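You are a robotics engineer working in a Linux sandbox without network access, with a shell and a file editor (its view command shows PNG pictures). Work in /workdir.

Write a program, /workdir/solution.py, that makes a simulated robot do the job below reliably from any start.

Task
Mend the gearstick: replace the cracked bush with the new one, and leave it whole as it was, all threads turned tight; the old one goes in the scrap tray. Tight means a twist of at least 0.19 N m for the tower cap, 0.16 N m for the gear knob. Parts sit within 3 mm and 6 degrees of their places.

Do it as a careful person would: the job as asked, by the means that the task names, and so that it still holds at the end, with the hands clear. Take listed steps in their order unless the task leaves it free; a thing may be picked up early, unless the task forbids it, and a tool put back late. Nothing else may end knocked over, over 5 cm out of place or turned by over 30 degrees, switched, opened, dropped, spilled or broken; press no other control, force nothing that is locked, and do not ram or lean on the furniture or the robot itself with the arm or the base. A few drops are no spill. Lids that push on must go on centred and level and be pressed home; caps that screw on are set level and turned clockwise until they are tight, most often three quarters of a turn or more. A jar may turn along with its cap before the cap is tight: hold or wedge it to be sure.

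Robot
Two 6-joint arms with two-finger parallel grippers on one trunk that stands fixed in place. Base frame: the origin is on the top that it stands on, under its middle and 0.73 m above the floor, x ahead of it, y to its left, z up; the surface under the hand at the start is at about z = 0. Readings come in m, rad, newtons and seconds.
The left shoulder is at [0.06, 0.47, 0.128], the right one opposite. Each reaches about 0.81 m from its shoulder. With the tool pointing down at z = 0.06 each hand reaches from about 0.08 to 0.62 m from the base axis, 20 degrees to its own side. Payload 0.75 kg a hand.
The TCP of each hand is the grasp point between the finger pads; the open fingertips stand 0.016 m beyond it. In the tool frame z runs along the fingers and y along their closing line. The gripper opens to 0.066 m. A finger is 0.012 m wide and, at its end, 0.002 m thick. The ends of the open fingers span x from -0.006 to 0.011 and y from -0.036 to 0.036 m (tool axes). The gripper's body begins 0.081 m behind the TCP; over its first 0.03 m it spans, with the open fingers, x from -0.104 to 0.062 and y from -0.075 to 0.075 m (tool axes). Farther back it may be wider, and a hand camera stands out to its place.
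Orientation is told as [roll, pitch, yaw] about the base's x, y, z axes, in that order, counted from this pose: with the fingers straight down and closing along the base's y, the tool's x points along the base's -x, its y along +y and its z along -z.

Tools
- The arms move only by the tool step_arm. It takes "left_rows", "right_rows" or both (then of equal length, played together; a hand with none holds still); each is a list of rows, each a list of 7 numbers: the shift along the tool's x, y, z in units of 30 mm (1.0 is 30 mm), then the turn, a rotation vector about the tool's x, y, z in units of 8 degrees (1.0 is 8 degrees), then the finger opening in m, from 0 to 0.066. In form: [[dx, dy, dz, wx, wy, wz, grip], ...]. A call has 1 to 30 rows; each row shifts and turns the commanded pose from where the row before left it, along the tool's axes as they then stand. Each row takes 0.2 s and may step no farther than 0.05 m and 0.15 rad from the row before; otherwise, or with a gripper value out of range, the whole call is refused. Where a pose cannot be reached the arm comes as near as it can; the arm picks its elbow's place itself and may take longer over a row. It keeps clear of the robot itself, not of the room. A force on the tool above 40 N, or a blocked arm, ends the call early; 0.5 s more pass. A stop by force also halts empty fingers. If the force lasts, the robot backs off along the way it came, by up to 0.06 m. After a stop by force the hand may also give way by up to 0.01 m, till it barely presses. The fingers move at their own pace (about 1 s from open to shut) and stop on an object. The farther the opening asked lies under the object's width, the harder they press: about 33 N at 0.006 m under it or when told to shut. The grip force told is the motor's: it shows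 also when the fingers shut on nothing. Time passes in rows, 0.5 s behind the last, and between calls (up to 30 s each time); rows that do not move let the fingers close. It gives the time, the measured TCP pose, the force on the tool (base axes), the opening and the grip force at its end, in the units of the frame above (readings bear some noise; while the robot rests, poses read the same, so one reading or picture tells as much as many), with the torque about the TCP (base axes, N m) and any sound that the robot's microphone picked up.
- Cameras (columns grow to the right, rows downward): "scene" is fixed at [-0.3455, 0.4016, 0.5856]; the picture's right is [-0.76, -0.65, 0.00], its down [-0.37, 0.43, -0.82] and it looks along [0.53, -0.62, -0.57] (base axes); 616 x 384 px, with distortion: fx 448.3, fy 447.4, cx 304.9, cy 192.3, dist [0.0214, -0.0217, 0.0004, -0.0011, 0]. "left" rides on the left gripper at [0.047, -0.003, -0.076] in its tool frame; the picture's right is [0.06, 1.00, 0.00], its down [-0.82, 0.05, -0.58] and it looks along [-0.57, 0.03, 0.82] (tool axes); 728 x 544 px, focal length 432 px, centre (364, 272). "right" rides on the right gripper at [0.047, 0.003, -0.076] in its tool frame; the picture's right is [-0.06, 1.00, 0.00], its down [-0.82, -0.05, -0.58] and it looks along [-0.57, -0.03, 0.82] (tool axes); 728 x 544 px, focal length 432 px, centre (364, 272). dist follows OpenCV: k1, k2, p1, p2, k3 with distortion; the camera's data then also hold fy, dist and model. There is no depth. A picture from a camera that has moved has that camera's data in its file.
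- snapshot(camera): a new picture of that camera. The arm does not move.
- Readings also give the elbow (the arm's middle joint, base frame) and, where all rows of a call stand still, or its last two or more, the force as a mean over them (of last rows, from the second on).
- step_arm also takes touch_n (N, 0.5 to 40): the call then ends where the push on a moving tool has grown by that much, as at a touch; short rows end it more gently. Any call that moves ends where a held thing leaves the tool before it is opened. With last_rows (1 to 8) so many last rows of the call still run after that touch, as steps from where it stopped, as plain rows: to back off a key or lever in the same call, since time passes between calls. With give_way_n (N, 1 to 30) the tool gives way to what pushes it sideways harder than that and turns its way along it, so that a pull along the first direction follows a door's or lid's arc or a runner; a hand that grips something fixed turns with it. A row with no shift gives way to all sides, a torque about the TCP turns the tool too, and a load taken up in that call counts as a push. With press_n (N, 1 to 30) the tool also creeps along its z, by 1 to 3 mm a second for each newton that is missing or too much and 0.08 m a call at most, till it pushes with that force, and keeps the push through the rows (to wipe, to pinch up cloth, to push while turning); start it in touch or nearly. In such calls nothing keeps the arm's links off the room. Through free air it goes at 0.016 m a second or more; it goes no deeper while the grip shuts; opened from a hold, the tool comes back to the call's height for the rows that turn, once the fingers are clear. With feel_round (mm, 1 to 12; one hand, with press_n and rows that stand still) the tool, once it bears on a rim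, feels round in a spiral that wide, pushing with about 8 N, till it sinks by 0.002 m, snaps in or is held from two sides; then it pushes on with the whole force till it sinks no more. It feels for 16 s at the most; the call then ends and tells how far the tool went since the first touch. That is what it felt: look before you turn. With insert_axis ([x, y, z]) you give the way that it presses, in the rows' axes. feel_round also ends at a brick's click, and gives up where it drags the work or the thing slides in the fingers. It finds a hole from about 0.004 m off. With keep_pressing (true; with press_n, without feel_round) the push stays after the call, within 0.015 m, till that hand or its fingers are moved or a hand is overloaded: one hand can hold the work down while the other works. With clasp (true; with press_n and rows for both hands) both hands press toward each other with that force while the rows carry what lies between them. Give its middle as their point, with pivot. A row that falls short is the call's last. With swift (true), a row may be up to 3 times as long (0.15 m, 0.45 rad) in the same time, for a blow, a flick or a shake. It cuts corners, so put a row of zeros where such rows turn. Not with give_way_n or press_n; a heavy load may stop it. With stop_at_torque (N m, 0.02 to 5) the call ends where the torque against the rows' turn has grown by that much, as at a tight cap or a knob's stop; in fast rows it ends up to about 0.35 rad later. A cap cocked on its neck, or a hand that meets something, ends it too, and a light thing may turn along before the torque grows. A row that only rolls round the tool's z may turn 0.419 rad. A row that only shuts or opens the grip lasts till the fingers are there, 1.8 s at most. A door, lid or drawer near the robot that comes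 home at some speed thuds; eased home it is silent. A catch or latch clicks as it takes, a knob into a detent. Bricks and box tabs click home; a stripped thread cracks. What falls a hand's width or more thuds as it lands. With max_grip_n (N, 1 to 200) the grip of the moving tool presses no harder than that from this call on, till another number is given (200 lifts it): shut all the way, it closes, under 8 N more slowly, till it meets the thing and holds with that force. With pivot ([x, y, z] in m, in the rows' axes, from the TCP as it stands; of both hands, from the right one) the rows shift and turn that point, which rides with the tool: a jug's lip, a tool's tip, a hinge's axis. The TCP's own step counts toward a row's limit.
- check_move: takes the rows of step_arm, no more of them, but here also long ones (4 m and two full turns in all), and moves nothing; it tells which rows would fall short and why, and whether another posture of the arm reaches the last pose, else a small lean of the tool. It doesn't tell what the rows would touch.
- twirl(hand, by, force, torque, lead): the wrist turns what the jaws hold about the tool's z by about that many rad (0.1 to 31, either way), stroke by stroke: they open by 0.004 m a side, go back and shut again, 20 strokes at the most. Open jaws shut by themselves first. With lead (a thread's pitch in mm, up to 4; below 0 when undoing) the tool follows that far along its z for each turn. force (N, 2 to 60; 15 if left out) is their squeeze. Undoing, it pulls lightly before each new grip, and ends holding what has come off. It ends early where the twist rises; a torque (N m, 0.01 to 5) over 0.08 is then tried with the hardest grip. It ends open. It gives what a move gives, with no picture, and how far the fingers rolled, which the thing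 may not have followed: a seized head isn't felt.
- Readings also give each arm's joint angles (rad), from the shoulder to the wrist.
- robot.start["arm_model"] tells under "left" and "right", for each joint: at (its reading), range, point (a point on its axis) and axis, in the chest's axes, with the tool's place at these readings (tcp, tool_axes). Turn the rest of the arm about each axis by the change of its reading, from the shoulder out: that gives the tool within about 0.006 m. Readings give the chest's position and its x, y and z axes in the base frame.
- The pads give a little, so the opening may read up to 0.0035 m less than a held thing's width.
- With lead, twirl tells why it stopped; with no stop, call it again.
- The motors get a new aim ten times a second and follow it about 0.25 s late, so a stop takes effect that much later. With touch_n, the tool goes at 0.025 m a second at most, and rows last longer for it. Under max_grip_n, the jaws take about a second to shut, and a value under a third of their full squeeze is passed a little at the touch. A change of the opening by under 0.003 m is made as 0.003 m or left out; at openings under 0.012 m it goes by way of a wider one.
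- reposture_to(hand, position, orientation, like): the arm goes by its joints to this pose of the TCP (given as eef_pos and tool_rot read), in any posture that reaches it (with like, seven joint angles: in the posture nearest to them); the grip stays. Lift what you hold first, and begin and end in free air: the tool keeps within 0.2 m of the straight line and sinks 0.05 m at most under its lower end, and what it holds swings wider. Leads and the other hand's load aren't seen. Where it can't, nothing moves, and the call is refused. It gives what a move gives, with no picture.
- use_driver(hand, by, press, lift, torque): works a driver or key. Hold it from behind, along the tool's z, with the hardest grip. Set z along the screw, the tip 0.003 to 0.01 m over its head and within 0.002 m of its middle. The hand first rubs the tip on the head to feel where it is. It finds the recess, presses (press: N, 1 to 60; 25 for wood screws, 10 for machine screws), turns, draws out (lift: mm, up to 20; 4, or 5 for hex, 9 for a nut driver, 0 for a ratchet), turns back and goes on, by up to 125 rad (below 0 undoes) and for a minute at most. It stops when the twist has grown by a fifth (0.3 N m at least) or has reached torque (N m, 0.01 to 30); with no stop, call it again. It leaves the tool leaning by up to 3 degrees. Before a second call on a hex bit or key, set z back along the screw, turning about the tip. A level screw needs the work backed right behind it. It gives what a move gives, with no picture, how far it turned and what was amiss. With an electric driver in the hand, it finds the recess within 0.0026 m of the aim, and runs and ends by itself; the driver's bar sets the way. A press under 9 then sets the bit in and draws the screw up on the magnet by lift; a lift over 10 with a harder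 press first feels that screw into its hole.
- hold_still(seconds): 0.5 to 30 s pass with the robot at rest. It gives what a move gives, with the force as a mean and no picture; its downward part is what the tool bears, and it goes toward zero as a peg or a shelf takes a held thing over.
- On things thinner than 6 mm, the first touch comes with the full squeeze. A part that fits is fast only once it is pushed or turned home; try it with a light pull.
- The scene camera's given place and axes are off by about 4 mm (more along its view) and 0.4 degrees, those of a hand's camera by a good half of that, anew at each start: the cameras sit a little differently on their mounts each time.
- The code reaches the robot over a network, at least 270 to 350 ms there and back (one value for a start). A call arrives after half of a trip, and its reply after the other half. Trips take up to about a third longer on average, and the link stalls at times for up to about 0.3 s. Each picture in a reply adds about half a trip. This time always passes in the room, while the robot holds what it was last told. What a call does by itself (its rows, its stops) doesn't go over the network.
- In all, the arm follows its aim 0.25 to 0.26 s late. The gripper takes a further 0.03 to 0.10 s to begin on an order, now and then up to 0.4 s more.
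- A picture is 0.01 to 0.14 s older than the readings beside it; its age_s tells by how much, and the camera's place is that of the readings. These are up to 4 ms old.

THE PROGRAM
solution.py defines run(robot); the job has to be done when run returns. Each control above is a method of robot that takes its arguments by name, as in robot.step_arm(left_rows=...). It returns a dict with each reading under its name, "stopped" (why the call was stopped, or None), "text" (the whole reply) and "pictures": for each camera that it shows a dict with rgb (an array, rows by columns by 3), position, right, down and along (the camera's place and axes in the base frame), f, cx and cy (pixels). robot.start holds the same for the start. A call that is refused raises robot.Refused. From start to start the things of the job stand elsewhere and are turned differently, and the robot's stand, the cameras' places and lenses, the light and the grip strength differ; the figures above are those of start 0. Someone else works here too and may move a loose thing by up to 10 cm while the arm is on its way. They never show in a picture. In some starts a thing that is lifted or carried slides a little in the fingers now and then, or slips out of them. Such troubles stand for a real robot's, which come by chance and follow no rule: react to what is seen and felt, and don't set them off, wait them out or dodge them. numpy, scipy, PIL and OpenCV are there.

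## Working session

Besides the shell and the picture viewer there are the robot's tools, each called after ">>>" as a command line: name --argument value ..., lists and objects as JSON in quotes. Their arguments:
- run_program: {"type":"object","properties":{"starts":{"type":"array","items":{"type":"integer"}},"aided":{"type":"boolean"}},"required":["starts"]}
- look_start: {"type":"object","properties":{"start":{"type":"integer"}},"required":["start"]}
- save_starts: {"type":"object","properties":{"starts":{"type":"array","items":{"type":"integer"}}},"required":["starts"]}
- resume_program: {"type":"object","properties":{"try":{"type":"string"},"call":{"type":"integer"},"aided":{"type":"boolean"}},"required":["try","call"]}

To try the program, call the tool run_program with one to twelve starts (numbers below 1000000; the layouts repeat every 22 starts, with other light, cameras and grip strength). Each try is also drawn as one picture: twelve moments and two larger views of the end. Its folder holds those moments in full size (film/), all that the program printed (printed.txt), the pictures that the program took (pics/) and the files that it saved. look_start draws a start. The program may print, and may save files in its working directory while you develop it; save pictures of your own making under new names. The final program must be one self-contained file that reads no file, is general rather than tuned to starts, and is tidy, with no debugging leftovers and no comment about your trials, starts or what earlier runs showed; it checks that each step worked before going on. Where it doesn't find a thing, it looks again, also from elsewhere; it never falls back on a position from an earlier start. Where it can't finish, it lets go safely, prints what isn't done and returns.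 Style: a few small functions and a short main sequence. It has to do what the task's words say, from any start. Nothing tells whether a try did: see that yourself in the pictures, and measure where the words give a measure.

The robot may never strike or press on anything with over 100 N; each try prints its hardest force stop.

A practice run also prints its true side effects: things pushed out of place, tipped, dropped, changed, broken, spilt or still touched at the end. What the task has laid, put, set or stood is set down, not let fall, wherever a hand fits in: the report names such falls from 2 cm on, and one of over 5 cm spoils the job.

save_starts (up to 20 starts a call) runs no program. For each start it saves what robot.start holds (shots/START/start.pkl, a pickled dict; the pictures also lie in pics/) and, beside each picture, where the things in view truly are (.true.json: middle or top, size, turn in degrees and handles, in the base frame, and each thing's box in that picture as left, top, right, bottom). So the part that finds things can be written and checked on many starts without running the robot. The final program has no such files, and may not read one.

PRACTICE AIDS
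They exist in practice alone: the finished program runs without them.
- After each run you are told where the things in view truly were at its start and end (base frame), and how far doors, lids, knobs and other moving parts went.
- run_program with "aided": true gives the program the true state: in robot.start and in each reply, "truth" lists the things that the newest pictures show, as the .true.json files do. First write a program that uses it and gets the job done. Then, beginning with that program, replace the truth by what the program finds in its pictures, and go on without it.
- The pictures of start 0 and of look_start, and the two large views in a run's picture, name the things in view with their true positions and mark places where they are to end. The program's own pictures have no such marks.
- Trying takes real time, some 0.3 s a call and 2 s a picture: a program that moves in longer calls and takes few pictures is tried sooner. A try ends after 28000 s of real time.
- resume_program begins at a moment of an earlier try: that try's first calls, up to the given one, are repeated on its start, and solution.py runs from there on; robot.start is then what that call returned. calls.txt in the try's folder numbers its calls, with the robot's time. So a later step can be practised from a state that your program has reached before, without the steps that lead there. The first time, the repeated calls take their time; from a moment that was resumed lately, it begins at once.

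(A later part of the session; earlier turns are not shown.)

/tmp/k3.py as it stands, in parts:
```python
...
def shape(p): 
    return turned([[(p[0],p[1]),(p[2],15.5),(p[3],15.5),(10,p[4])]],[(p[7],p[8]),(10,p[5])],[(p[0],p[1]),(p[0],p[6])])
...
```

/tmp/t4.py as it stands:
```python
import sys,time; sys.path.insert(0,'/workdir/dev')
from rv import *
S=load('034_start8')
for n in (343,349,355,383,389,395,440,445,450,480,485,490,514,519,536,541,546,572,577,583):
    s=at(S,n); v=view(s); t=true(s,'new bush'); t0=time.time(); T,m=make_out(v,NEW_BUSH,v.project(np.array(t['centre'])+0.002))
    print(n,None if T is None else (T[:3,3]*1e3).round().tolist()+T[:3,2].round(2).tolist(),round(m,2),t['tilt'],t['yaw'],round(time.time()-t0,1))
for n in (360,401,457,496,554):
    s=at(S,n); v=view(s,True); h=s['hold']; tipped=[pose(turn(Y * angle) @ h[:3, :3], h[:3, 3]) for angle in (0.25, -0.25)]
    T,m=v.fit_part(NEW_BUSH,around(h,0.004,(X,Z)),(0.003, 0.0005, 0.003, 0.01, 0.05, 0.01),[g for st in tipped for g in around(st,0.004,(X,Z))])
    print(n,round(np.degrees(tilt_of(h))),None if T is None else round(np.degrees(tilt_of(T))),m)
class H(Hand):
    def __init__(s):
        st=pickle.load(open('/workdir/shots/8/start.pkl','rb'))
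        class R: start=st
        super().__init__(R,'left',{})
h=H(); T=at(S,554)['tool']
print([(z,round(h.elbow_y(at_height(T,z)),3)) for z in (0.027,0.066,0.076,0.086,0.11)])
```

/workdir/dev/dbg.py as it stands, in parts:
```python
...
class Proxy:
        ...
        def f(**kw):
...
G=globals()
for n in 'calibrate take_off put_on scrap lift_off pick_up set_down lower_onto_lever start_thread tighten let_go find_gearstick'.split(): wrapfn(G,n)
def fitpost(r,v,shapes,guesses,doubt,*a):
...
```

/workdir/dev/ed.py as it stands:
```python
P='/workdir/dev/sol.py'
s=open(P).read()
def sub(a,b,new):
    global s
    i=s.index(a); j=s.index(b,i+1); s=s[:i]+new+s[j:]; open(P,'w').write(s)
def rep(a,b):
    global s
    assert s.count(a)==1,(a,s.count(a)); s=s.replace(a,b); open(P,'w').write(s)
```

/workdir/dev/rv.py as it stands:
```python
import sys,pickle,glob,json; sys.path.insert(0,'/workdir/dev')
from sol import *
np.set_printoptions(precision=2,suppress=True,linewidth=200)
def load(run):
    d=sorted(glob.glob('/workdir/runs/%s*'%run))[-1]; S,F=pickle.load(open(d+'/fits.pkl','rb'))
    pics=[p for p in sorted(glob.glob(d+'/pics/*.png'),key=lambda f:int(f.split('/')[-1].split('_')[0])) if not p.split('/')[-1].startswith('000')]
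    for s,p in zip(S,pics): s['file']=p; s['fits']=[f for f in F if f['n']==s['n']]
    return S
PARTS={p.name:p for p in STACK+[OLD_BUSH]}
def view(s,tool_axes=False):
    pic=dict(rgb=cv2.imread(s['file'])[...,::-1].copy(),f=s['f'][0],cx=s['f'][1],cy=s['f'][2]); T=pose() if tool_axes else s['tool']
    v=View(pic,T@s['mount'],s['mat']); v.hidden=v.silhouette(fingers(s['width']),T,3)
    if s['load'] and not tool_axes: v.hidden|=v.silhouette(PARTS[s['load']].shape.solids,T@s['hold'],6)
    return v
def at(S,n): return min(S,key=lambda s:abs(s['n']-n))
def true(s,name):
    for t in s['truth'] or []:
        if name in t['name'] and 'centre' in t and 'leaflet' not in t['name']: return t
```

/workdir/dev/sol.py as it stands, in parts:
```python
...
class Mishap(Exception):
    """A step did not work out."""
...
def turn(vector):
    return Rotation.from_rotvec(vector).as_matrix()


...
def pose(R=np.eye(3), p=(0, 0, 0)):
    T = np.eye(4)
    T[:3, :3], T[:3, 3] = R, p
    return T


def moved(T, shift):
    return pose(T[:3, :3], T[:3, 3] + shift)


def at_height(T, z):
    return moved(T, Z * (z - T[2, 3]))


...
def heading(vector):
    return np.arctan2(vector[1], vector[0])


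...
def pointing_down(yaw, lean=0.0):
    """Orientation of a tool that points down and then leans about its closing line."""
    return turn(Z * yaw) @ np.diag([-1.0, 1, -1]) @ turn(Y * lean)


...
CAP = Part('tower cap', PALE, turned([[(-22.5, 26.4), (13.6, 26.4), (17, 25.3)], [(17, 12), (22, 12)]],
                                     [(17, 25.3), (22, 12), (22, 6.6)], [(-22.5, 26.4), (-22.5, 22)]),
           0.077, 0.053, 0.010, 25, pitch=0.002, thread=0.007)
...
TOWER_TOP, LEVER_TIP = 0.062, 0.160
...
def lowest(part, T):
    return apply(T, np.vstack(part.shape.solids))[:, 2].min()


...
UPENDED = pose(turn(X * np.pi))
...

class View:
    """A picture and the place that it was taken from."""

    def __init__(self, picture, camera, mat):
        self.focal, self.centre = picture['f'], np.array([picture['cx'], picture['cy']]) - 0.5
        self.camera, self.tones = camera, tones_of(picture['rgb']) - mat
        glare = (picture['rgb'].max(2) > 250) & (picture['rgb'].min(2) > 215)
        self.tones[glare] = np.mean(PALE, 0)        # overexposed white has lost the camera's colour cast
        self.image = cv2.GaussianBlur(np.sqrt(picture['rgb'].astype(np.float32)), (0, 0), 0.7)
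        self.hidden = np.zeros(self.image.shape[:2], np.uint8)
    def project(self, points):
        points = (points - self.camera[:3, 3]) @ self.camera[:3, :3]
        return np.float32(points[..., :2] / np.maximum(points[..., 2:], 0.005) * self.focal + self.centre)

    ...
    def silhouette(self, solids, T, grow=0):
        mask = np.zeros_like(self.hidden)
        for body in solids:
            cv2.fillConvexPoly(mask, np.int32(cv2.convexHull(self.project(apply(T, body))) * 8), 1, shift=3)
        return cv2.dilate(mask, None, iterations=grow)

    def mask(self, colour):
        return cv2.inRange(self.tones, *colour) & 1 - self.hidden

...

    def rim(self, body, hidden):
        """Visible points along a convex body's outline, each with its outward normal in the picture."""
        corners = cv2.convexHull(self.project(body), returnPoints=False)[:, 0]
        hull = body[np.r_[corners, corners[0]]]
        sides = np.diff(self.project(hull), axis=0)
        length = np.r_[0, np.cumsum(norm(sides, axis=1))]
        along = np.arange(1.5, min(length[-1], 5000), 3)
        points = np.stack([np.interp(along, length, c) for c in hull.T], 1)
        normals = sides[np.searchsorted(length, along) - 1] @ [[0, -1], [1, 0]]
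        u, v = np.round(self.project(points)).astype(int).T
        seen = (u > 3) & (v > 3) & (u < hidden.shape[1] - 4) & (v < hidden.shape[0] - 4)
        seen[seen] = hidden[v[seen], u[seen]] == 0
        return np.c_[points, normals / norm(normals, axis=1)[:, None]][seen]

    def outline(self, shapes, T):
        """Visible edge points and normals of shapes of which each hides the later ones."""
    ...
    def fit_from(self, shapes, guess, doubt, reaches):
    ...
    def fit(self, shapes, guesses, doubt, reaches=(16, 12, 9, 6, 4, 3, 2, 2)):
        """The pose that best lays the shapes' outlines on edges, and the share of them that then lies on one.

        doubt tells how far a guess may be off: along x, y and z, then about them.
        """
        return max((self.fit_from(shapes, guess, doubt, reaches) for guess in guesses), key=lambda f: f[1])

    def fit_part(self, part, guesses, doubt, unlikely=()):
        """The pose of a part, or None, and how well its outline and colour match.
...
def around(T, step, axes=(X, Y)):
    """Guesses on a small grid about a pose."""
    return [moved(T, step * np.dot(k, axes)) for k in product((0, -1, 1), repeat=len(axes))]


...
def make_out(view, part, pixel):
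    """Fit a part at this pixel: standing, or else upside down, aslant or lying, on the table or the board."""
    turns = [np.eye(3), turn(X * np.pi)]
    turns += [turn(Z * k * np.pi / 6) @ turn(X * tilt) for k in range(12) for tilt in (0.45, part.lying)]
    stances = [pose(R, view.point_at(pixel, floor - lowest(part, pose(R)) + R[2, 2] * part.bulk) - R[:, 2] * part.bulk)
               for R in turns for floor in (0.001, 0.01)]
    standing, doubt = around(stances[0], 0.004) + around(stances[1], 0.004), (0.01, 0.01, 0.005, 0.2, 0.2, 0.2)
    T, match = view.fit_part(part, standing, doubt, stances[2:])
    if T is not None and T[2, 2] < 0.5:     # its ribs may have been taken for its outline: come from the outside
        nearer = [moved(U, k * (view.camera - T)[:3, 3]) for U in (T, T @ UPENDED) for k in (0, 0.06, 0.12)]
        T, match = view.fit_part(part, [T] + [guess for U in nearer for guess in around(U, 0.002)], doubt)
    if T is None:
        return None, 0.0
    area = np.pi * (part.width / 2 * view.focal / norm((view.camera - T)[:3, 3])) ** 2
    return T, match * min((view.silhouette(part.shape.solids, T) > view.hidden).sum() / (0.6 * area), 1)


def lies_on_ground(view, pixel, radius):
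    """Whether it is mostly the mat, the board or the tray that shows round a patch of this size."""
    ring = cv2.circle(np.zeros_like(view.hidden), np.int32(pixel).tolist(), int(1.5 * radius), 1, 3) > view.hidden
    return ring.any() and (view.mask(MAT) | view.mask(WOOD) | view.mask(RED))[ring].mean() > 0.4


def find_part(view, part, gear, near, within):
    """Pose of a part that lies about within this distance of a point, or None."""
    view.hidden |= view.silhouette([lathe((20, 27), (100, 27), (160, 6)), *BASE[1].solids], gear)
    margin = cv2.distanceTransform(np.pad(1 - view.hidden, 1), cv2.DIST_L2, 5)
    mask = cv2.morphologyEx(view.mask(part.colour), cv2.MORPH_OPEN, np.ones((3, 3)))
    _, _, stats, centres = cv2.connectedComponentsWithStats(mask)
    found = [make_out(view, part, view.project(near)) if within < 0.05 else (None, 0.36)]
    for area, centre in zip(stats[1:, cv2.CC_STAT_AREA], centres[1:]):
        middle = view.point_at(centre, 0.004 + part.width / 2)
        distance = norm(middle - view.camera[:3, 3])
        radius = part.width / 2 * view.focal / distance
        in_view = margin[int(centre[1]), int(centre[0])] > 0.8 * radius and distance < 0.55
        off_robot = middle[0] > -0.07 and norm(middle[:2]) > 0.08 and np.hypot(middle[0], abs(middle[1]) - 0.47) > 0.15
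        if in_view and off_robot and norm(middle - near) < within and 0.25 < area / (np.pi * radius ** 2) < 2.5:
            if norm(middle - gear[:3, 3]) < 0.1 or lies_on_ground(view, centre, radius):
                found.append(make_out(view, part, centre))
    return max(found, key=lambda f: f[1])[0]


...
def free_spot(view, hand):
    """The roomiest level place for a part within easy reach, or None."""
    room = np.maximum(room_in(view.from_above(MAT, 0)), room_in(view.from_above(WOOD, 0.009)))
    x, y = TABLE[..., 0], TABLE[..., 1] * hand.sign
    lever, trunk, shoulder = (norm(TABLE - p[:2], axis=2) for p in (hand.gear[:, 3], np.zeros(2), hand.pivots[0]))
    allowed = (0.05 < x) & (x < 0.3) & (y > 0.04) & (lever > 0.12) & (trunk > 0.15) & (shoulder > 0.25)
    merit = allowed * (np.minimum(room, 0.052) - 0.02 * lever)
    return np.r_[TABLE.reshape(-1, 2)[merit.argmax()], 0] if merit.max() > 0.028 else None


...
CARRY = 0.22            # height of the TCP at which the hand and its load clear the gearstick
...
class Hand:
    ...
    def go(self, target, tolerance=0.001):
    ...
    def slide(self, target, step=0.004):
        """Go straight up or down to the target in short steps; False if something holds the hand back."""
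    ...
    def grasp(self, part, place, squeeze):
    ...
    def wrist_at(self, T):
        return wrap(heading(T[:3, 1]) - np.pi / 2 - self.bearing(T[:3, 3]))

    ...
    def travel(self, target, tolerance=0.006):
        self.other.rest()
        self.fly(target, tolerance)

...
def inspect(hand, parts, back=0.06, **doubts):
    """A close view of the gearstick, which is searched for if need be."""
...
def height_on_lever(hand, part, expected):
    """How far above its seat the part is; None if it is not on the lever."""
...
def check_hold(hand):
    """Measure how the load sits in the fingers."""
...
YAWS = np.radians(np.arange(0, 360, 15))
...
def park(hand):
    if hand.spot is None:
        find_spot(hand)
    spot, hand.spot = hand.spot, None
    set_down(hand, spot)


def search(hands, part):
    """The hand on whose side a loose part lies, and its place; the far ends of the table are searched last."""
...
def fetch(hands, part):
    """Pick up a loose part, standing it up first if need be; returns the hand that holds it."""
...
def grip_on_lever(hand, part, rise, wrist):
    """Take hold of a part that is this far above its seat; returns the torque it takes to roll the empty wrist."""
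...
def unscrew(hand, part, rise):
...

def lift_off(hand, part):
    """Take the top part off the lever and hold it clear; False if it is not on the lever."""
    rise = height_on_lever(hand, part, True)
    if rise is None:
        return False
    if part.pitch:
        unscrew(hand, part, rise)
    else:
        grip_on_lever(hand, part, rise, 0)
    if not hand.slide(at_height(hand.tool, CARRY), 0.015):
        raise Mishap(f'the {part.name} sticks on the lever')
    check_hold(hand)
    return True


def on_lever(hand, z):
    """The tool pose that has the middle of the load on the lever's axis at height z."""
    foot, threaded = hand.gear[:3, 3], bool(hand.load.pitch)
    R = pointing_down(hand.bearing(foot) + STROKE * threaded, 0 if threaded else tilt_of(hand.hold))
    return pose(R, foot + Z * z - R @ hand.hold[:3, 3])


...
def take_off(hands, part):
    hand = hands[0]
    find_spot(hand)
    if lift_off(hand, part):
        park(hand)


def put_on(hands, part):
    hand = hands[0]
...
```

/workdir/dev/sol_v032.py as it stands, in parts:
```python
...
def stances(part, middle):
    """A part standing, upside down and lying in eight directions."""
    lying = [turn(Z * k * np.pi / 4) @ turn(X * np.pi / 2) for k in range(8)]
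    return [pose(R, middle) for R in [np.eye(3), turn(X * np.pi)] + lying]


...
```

```bash
cd /workdir/dev; cat > /tmp/e.py <<'EOF'
from ed import *
sub("    T, match = view.fit_part(part, standing, doubt, stances[2:])", "def lies_on_ground(", '''    T, match = view.fit_part(part, standing, doubt, stances[2:])
    fits = [(T, match)]
    if T is not None and T[2, 2] < 0.5:     # its ribs may have been taken for its outline: come from the outside
        nearer = [moved(U, k * (view.camera - T)[:3, 3]) for U in (T, T @ UPENDED) for k in (0.04, 0.08, 0.12)]
        fits += [view.fit_part(part, [guess], doubt) for U in nearer for guess in around(U, 0.002)]
    return best_of([(T, match * view.stands_out(part, T)) for T, match in fits if T is not None] + [(None, 0.0)])


''')
rep('''    def rim(self, body, hidden):''','''    def stands_out(self, part, T):
        """1 if little of a part's own colour shows round its outline, less if much does."""
        ring = self.silhouette(part.shape.solids, T, 7) - self.silhouette(part.shape.solids, T, 2) > self.hidden
        return 1 - 0.8 * self.mask(part.colour)[ring].mean() if ring.any() else 0.0

    def rim(self, body, hidden):''')
rep("return max((self.fit_from(shapes, guess, doubt, reaches) for guess in guesses), key=lambda f: f[1])","return best_of(self.fit_from(shapes, guess, doubt, reaches) for guess in guesses)")
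rep("    return max(found, key=lambda f: f[1])[0]","    return best_of(found)[0]")
rep('''class View:
''','''def best_of(fits):
    return max(fits, key=lambda fit: fit[1])


class View:
''')
EOF
PYTHONPATH=. python3 /tmp/e.py; python3 /tmp/t5.py 041_start26 "tower cap" 431 436 453 508 514 522 534 546; python3 /tmp/t5.py 039_start18 "gear knob" 795 860; python3 /tmp/t5.py 040_start21 "gaiter" 767 772;  python3 /tmp/t5.py 037_start8 "new bush" 361 413;  python3 /tmp/t5.py 039_start19 "gear knob" 915 922
```

```text
431 [[51.0, 147.0, 27.0, 2, 33], [51.0, 147.0, 27.0, 2, 32]] 0.61 [0.043, 0.137, 0.023] 0 1.5
436 [[-53.0, 175.0, 38.0, 59, -180], [-47.0, 172.0, 57.0, 85, -86]] 0.62 [0.043, 0.137, 0.023] 0 4.2
453 [[-53.0, 179.0, 38.0, 59, -180], [-46.0, 177.0, 57.0, 85, -87]] 0.61 [0.043, 0.137, 0.023] 0 4.3
508 [[26.0, 102.0, 26.0, 89, -175], [26.0, 102.0, 27.0, 89, -175]] 0.66 [0.019, 0.095, 0.026] 90 2.4
514 [[24.0, 105.0, 25.0, 88, -176], [24.0, 105.0, 25.0, 88, -176]] 0.8 [0.019, 0.095, 0.026] 90 2.6
522 [[36.0, 99.0, 25.0, 93, 4], [30.0, 98.0, 25.0, 86, -177]] 0.66 [0.019, 0.095, 0.026] 90 5.5
534 [[24.0, 105.0, 25.0, 88, -176], [24.0, 105.0, 25.0, 88, -176]] 0.75 [0.019, 0.095, 0.026] 90 3.1
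546 [[24.0, 105.0, 24.0, 87, -176], [24.0, 105.0, 24.0, 88, -176]] 0.76 [0.019, 0.095, 0.026] 90 2.7
795 [[409.0, 77.0, 24.0, 178, -19], [409.0, 77.0, 24.0, 178, -19]] 0.83 [0.412, 0.076, 0.019] 180 2.5
860 [[289.0, 71.0, 25.0, 79, -94], [289.0, 71.0, 25.0, 79, -95]] 0.85 [0.278, 0.065, 0.018] 74 2.5
767 [[268.0, 90.0, 22.0, 114, 23], [268.0, 90.0, 22.0, 114, 23]] 0.78 [0.265, 0.084, 0.016] 114 3.2
772 [[268.0, 90.0, 22.0, 114, 23], [268.0, 90.0, 22.0, 114, 23]] 0.72 [0.265, 0.084, 0.016] 114 3.3
361 [[164.0, 97.0, 19.0, 89, -97], [164.0, 98.0, 20.0, 89, -97]] 0.75 [0.164, 0.094, 0.016] 90 1.8
413 [[290.0, 244.0, 16.0, 90, 60], [290.0, 244.0, 16.0, 90, 60]] 0.86 [0.293, 0.241, 0.016] 90 2.4
915 [[171.0, 17.0, 33.0, 1, -9], [171.0, 18.0, 34.0, 1, -7]] 0.83 [0.18, 0.019, 0.035] 0 1.0
922 [[181.0, 11.0, 42.0, 4, 30], [181.0, 11.0, 42.0, 4, 30]] 0.81 [0.18, 0.019, 0.035] 0 1.4
```

```bash
cd /workdir/dev; cat > /tmp/h.py <<'EOF'
import sys; sys.path.insert(0,'/workdir/dev')
from rv import *
import sol
S=load('041_start26'); s=at(S,436); v=view(s); mo=sol.make_out
def m2(view,part,px):
    T,m=mo(view,part,px)
    if T is not None:
        sil=view.silhouette(part.shape.solids,T); a=np.pi*(part.width/2*view.focal/norm((view.camera-T)[:3,3]))**2
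        print(px,view.project(T[:3,3]),T[:3,3],m,(sil>view.hidden).sum()/a,len(view.outline([part.shape],T)[0]),np.sqrt(a/np.pi)*2*np.pi/3,view.stands_out(part,T),lowest(part,T))
    return T,m
sol.make_out=m2
find_part(v,CAP,s['gear'],X*0.15,0.6)
EOF
python3 /tmp/h.py
```

```text
[52.95 86.67] [ 30.09 100.26] [-0.05  0.17  0.04] 0.9999359261869674 1.2960060044611792 56 129.67011190932936 1.0 0.00414505664270251
[368.68 115.01] [368.88 111.93] [0.05 0.15 0.02] 0.6140992061539007 1.4333214158943994 378 144.3400385839631 1.0 0.00033464136174606723
```

```bash
cd /workdir/dev; cat > /tmp/e.py <<'EOF'
from ed import *
sub("    def stands_out(self, part, T):", "    def rim(self, body, hidden):", '''    def stands_out(self, part, T):
        """About what share of a part's outline is seen against another colour."""
        ring = self.silhouette(part.shape.solids, T, 7) - self.silhouette(part.shape.solids, T, 2)
        girth = 4.4 * part.width * self.focal / norm((self.camera - T)[:3, 3])
        return min((ring > self.hidden | self.mask(part.colour)).sum() / (5 * girth), 1)

''')
sub("def lift_off(hand, part):", "def on_lever(", '''def unhook(hand):
    """Grip the cap if it has fallen onto the lever's tip and hangs there askew; True if so."""
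    view, tip = inspect(hand, []), hand.gear[:3, 3] + Z * LEVER_TIP
    guesses = [pose(turn(Z * yaw) @ turn(X * tilt), tip - Z * 0.021) for yaw in YAWS for tilt in (0.3, 0.8)]
    place, match = view.fit_part(CAP, guesses, (0.005,) * 3 + (0.2,) * 3)
    if match < 0.4 or place[2, 3] < tip[2] - 0.045:
        return False
    targets = (pose(pointing_down(heading(k * place[:3, 2])), place[:3, 3] + Z * 0.008) for k in (1, -1))
    target = min(targets, key=lambda T: abs(hand.wrist_at(T)))
    hand.travel(at_height(target, CARRY), 0.002)
    hand.go(target)
    hand.grasp(CAP, place, CAP.squeeze)
    return True


def draw_off(hand):
    if not hand.slide(at_height(hand.tool, CARRY), 0.015):
        raise Mishap(f'the {hand.load.name} sticks on the lever')
    check_hold(hand)


def lift_off(hand, part):
    """Take the top part off the lever and hold it clear; False if it is not on the lever."""
    rise = height_on_lever(hand, part, True)
    if rise is None:
        if not (part is CAP and unhook(hand)):
            return False
    elif part.pitch:
        unscrew(hand, part, rise)
    else:
        grip_on_lever(hand, part, rise, 0)
    draw_off(hand)
    return True


''')
rep('''    if lift_off(hand, part):
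        park(hand)
''','''    if lift_off(hand, part):
        park(hand)
    else:
        _, hand.parked[part] = search(hands, part)
''')
rep('''    if rise is None:
        hand, rise = fetch(''','''    if rise is None:
        if part is CAP and unhook(hand):
            draw_off(hand)
            park(hand)
        hand, rise = fetch(''')
EOF
PYTHONPATH=. python3 /tmp/e.py; python3 /tmp/t5.py 041_start26 "tower cap" 431 436 453 514 522 534; python3 /tmp/t5.py 039_start18 "gear knob" 795 860; python3 /tmp/t5.py 040_start21 "gaiter" 767;  python3 /tmp/t5.py 037_start8 "new bush" 361 413;  python3 /tmp/t5.py 039_start19 "gear knob" 915 922; python3 /tmp/t5.py 037_start8 "spring" 496 502; grep -n "def search" -A10 sol.py | head -12
```

```text
431 [[51.0, 147.0, 27.0, 2, 33], [51.0, 147.0, 27.0, 2, 32]] 0.61 [0.043, 0.137, 0.023] 0 1.4
436 [[53.0, 145.0, 24.0, 2, 125], [53.0, 145.0, 24.0, 2, 125]] 0.61 [0.043, 0.137, 0.023] 0 3.3
453 [[53.0, 146.0, 25.0, 0, 87], [53.0, 146.0, 25.0, 0, 91]] 0.56 [0.043, 0.137, 0.023] 0 3.5
514 [[24.0, 105.0, 25.0, 88, -176], [24.0, 105.0, 25.0, 88, -176]] 0.8 [0.019, 0.095, 0.026] 90 2.5
522 [[36.0, 99.0, 25.0, 93, 4], [30.0, 98.0, 25.0, 86, -177]] 0.66 [0.019, 0.095, 0.026] 90 4.2
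534 [[26.0, 105.0, 13.0, 88, -176], [26.0, 105.0, 13.0, 88, -176]] 0.83 [0.019, 0.095, 0.026] 90 2.6
795 [[409.0, 77.0, 24.0, 178, -19], [409.0, 77.0, 24.0, 178, -19]] 0.83 [0.412, 0.076, 0.019] 180 2.2
860 [[289.0, 71.0, 25.0, 79, -94], [289.0, 71.0, 25.0, 79, -95]] 0.87 [0.278, 0.065, 0.018] 74 2.2
767 [[268.0, 90.0, 22.0, 114, 23], [268.0, 90.0, 22.0, 114, 23]] 0.79 [0.265, 0.084, 0.016] 114 3.0
361 [[164.0, 97.0, 19.0, 89, -97], [164.0, 98.0, 20.0, 89, -97]] 0.75 [0.164, 0.094, 0.016] 90 1.6
413 [[290.0, 244.0, 16.0, 90, 60], [290.0, 244.0, 16.0, 90, 60]] 0.86 [0.293, 0.241, 0.016] 90 2.3
915 [[171.0, 17.0, 33.0, 1, -9], [171.0, 18.0, 34.0, 1, -7]] 0.78 [0.18, 0.019, 0.035] 0 1.1
922 [[181.0, 11.0, 42.0, 4, 30], [181.0, 11.0, 42.0, 4, 30]] 0.63 [0.18, 0.019, 0.035] 0 1.3
496 [[283.0, 179.0, 9.0, 2, -113], [280.0, 181.0, 17.0, 2, -151]] 0.7 [0.283, 0.176, 0.008] 0 0.8
502 [[283.0, 176.0, 11.0, 1, 101], [283.0, 176.0, 11.0, 1, 106]] 0.68 [0.283, 0.176, 0.008] 0 1.0
862:def search(hands, part):
863-    """The hand on whose side a loose part lies, and its place; the far ends of the table are searched last."""
864-    for within, hand in product((0.42, 0.6), hands):
865-        for view in survey(hand):
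866-            place = find_part(view, part, hand.gear, X * 0.15, within)
867-            if place is not None:
868-                hand.spot = free_spot(view, hand)
869-                return hand if place[1, 3] * hand.sign > 0 else hand.other, place[:3, 3]
870-    raise Mishap(f'the {part.name} is not to be seen')
871-
872-
```

```bash
cd /workdir/dev; cat > /tmp/e.py <<'EOF'
from ed import *
sub("    def stands_out(self, part, T):", "    def rim(self, body, hidden):", '''    def stands_out(self, part, T):
        """1 for a part that is seen all round against other colours, less otherwise."""
        ring = self.silhouette(part.shape.solids, T, 7) - self.silhouette(part.shape.solids, T, 2) > self.hidden
        whole = 20 * part.width * self.focal / norm((self.camera - T)[:3, 3])       # pixels in such a ring
        return (ring.sum() - 0.8 * self.mask(part.colour)[ring].sum()) / max(ring.sum(), whole)

''')
rep("merit = allowed * (np.minimum(room, 0.052) - 0.02 * lever)","merit = allowed * (np.minimum(room, 0.052) - 0.02 * (lever + np.maximum(0.15 - x, 0)))")
EOF
PYTHONPATH=. python3 /tmp/e.py; python3 /tmp/t5.py 041_start26 "tower cap" 436 453 522 534;  python3 /tmp/t5.py 039_start19 "gear knob" 922; python3 /tmp/t5.py 037_start8 "spring" 496; sed -i "s/take_off put_on scrap lift_off/take_off put_on scrap unhook lift_off/" dbg.py; ./mk 2
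```

```text
436 [[53.0, 145.0, 24.0, 2, 125], [53.0, 145.0, 24.0, 2, 125]] 0.61 [0.043, 0.137, 0.023] 0 3.6
453 [[53.0, 146.0, 25.0, 0, 87], [53.0, 146.0, 25.0, 0, 91]] 0.56 [0.043, 0.137, 0.023] 0 4.0
522 [[36.0, 99.0, 25.0, 93, 4], [30.0, 98.0, 25.0, 86, -177]] 0.66 [0.019, 0.095, 0.026] 90 5.4
534 [[24.0, 105.0, 25.0, 88, -176], [24.0, 105.0, 25.0, 88, -176]] 0.75 [0.019, 0.095, 0.026] 90 2.6
922 [[181.0, 11.0, 42.0, 4, 30], [181.0, 11.0, 42.0, 4, 30]] 0.69 [0.18, 0.019, 0.035] 0 1.3
496 [[283.0, 179.0, 9.0, 2, -113], [280.0, 181.0, 17.0, 2, -151]] 0.7 [0.283, 0.176, 0.008] 0 0.8
```

>>> run_program --starts '[24,26,28]' --aided true

```text
start 24: the program ran to its end; ended at 1718 s after 1129 calls; force stops 0; side effects: none; picture: runs/042_start24/film.png
truly, at the start (base frame, m): gearstick middle [0.18, -0.015, 0.031], turned -90.0 degrees; gear lever rod middle [0.18, -0.015, 0.093], turned -90.0 degrees; new bush middle [0.217, 0.126, 0.016], turned 93.0 degrees; lever gaiter middle [0.18, -0.015, 0.113], turned -90.0 degrees; tower cap middle [0.18, -0.015, 0.077], turned -90.0 degrees; gear knob middle [0.18, -0.015, 0.169], turned -90.0 degrees; scrap tray top [0.106, -0.28, 0.004], turned 99.0 degrees; yellow test lead middle [0.353, -0.48, 0.003]; blue test lead middle [0.353, -0.54, 0.003]; yellow plug middle [0.509, -0.46, 0.007], turned 90.0 degrees; yellow plug middle [0.509, -0.5, 0.007], turned 90.0 degrees; blue plug middle [0.509, -0.52, 0.007], turned 90.0 degrees; blue plug middle [0.509, -0.56, 0.007], turned 90.0 degrees; gearstick leaflet middle [0.529, -0.07, 0.133], turned -73.0 degrees; spare parts board middle [0.129, 0.208, 0.005], turned -68.0 degrees; scrap tray middle [0.106, -0.28, 0.018], turned -81.0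 degrees
truly, at the end (base frame, m): gearstick middle [0.179, -0.012, 0.031], turned -90.0 degrees; gear lever rod middle [0.179, -0.012, 0.093], turned -91.0 degrees; lever gaiter middle [0.179, -0.011, 0.113], turned -113.0 degrees; tower cap middle [0.179, -0.012, 0.077], turned -135.0 degrees; gear knob middle [0.179, -0.012, 0.169], turned 30.0 degrees; cracked bush middle [0.113, -0.246, 0.014], turned -88.0 degrees; scrap tray top [0.106, -0.28, 0.004], turned 99.0 degrees; yellow test lead middle [0.353, -0.48, 0.003]; scrap tray middle [0.106, -0.28, 0.018], turned -81.0 degrees; spare parts board middle [0.129, 0.208, 0.005], turned -68.0 degrees; blue test lead middle [0.353, -0.54, 0.003]; yellow plug middle [0.509, -0.46, 0.007], turned 90.0 degrees; yellow plug middle [0.509, -0.5, 0.007], turned 90.0 degrees; gearstick leaflet middle [0.529, -0.07, 0.133], turned -73.0 degrees; blue plug middle [0.509, -0.52, 0.007], turned 90.0 degrees; blue plug middle [0.509, -0.56, 0.007], turned 90.0 degrees
Trouble (take off the tower cap): the tower cap is not in the fingers
Trouble (put on the new bush): the new bush has slid in the fingers
Trouble (put on the spring): the spring is not in the fingers
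Trouble (put on the gaiter): stopped in row 5 (left hand): the held thing left the tool; the commanded pose is now the measured one
The gearstick is mended.

start 26: the program ran to its end; ended at 1814 s after 991 calls; force stops 0; side effects: gl cap on the floor; picture: runs/042_start26/film.png
truly, at the start (base frame, m): gearstick middle [0.18, 0.035, 0.031], turned -90.0 degrees; gear lever rod middle [0.18, 0.035, 0.093], turned -90.0 degrees; new bush middle [0.107, 0.165, 0.015], turned -35.0 degrees; lever gaiter middle [0.18, 0.035, 0.113], turned -90.0 degrees; tower cap middle [0.18, 0.035, 0.077], turned -90.0 degrees; gear knob middle [0.18, 0.035, 0.169], turned -90.0 degrees; scrap tray top [0.146, -0.264, 0.004], turned 95.0 degrees; scrap tray middle [0.146, -0.264, 0.018], turned -85.0 degrees; spare parts board middle [0.199, 0.273, 0.005], turned -77.0 degrees; gearstick leaflet middle [0.565, -0.017, 0.133], turned -107.0 degrees; yellow test lead middle [0.353, -0.43, 0.003]; yellow plug middle [0.509, -0.41, 0.007], turned 90.0 degrees; blue test lead middle [0.353, -0.49, 0.003]; yellow plug middle [0.509, -0.45, 0.007], turned 90.0 degrees
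truly, at the end (base frame, m): gearstick middle [0.18, 0.036, 0.031], turned -90.0 degrees; gear lever rod middle [0.18, 0.036, 0.093], turned -89.0 degrees; new bush middle [0.18, 0.036, 0.064], turned -119.0 degrees; lever spring middle [0.18, 0.037, 0.082], turned -115.0 degrees; lever gaiter middle [0.211, 0.227, 0.028], turned -77.0 degrees; gear knob middle [0.293, 0.079, 0.019], turned -116.0 degrees; cracked bush middle [0.145, -0.238, 0.014], turned -92.0 degrees; scrap tray top [0.146, -0.264, 0.004], turned 95.0 degrees; spare parts board middle [0.204, 0.267, 0.005], turned -78.0 degrees; yellow test lead middle [0.353, -0.43, 0.003]; scrap tray middle [0.146, -0.264, 0.018], turned -85.0 degrees; blue test lead middle [0.353, -0.49, 0.003]; red test lead middle [0.353, 0.5, 0.003]; yellow plug middle [0.509, -0.41, 0.007], turned 90.0 degrees; green test lead middle [0.353, 0.56, 0.003]; yellow plug middle [0.509, -0.45, 0.007], turned 90.0 degrees
Trouble (take off the spring): the spring is not in the fingers
Trouble (put on the spring): the left hand has met something
Trouble (put on the tower cap): the tower cap is not in the fingers
Trouble (put on the tower cap): the tower cap is not to be seen
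Trouble (put on the tower cap): the tower cap is not to be seen
Trouble (put on the tower cap): the tower cap is not to be seen
Trouble (put on the tower cap): the tower cap is not to be seen
Trouble (put on the tower cap): the tower cap is not to be seen
Trouble (put on the tower cap): the tower cap is not to be seen
Trouble (put on the tower cap): the tower cap is not to be seen
Not done: put on the tower cap, put on the gaiter, put on the gear knob

start 28: the program ran to its end; ended at 1426 s after 990 calls; force stops 0; side effects: none; picture: runs/042_start28/film.png
truly, at the start (base frame, m): gearstick middle [0.18, -0.015, 0.031], turned -90.0 degrees; gear lever rod middle [0.18, -0.015, 0.093], turned -90.0 degrees; new bush middle [0.064, 0.175, 0.016], turned -88.0 degrees; lever gaiter middle [0.18, -0.015, 0.113], turned -90.0 degrees; tower cap middle [0.18, -0.015, 0.077], turned -90.0 degrees; gear knob middle [0.18, -0.015, 0.169], turned -90.0 degrees; scrap tray top [0.199, -0.296, 0.004], turned 71.0 degrees; gearstick leaflet middle [0.527, -0.027, 0.133], turned -85.0 degrees; yellow plug middle [0.509, -0.46, 0.007], turned 90.0 degrees; yellow test lead middle [0.353, -0.48, 0.003]; yellow plug middle [0.509, -0.5, 0.007], turned 90.0 degrees; blue plug middle [0.509, -0.52, 0.007], turned 90.0 degrees; blue test lead middle [0.353, -0.54, 0.003]; blue plug middle [0.509, -0.56, 0.007], turned 90.0 degrees; scrap tray middle [0.199, -0.296, 0.018], turned -109.0 degrees; spare parts board middle [0.14, 0.268, 0.005], turned -66.0 degrees
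truly, at the end (base frame, m): gearstick middle [0.18, -0.012, 0.031], turned -90.0 degrees; gear lever rod middle [0.18, -0.012, 0.093], turned -91.0 degrees; lever gaiter middle [0.18, -0.012, 0.113], turned -86.0 degrees; tower cap middle [0.18, -0.012, 0.077], turned 178.0 degrees; gear knob middle [0.18, -0.012, 0.169], turned 9.0 degrees; cracked bush middle [0.21, -0.274, 0.014], turned -118.0 degrees; scrap tray top [0.199, -0.296, 0.004], turned 71.0 degrees; scrap tray middle [0.199, -0.296, 0.018], turned -109.0 degrees; red test lead middle [0.353, 0.45, 0.003]; spare parts board middle [0.14, 0.268, 0.005], turned -66.0 degrees; yellow test lead middle [0.353, -0.48, 0.003]; blue test lead middle [0.353, -0.54, 0.003]; yellow plug middle [0.509, -0.46, 0.007], turned 90.0 degrees; yellow plug middle [0.509, -0.5, 0.007], turned 90.0 degrees; blue plug middle [0.509, -0.52, 0.007], turned 90.0 degrees; blue plug middle [0.509, -0.56, 0.007], turned 90.0 degrees
Trouble (put on the tower cap): the tower cap is not in the fingers
Trouble (put on the gaiter): the gaiter is not in the fingers
The gearstick is mended.
```

```bash
cd /workdir; ls; ls dev; wc -l dev/sol.py; cat dev/mk; awk 'length>120' dev/sol.py | wc -l
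```

```text
__pycache__
dev
pics
runs
shots
solution.py
start0
sum.py
L
R
S
V
arm.py
ba.py
base.py
col.py
dbg.py
ed.py
ex1.py
ex2.py
ex3.py
ex4.py
exh.py
f.sh
fd.pkl
fing.py
jm.py
kin.py
lay.py
look1.py
mk
model8.py
mont.py
plate1.py
plate2.py
plate3.py
plot.py
pr.sh
rv.py
sol.py
sol_v032.py
sol_v038.py
t1.py
t10.py
t11.py
t12.py
t13.py
t2.py
t3.py
t4.py
t5.py
t6.py
t7.py
t8.py
t9.py
vis.py
1131 dev/sol.py
#!/bin/bash
cd /workdir; cat dev/sol.py dev/dbg.py | sed "s/^INJECT=0/INJECT=${1:-0}/" > solution.py; python3 -m py_compile solution.py
1
```

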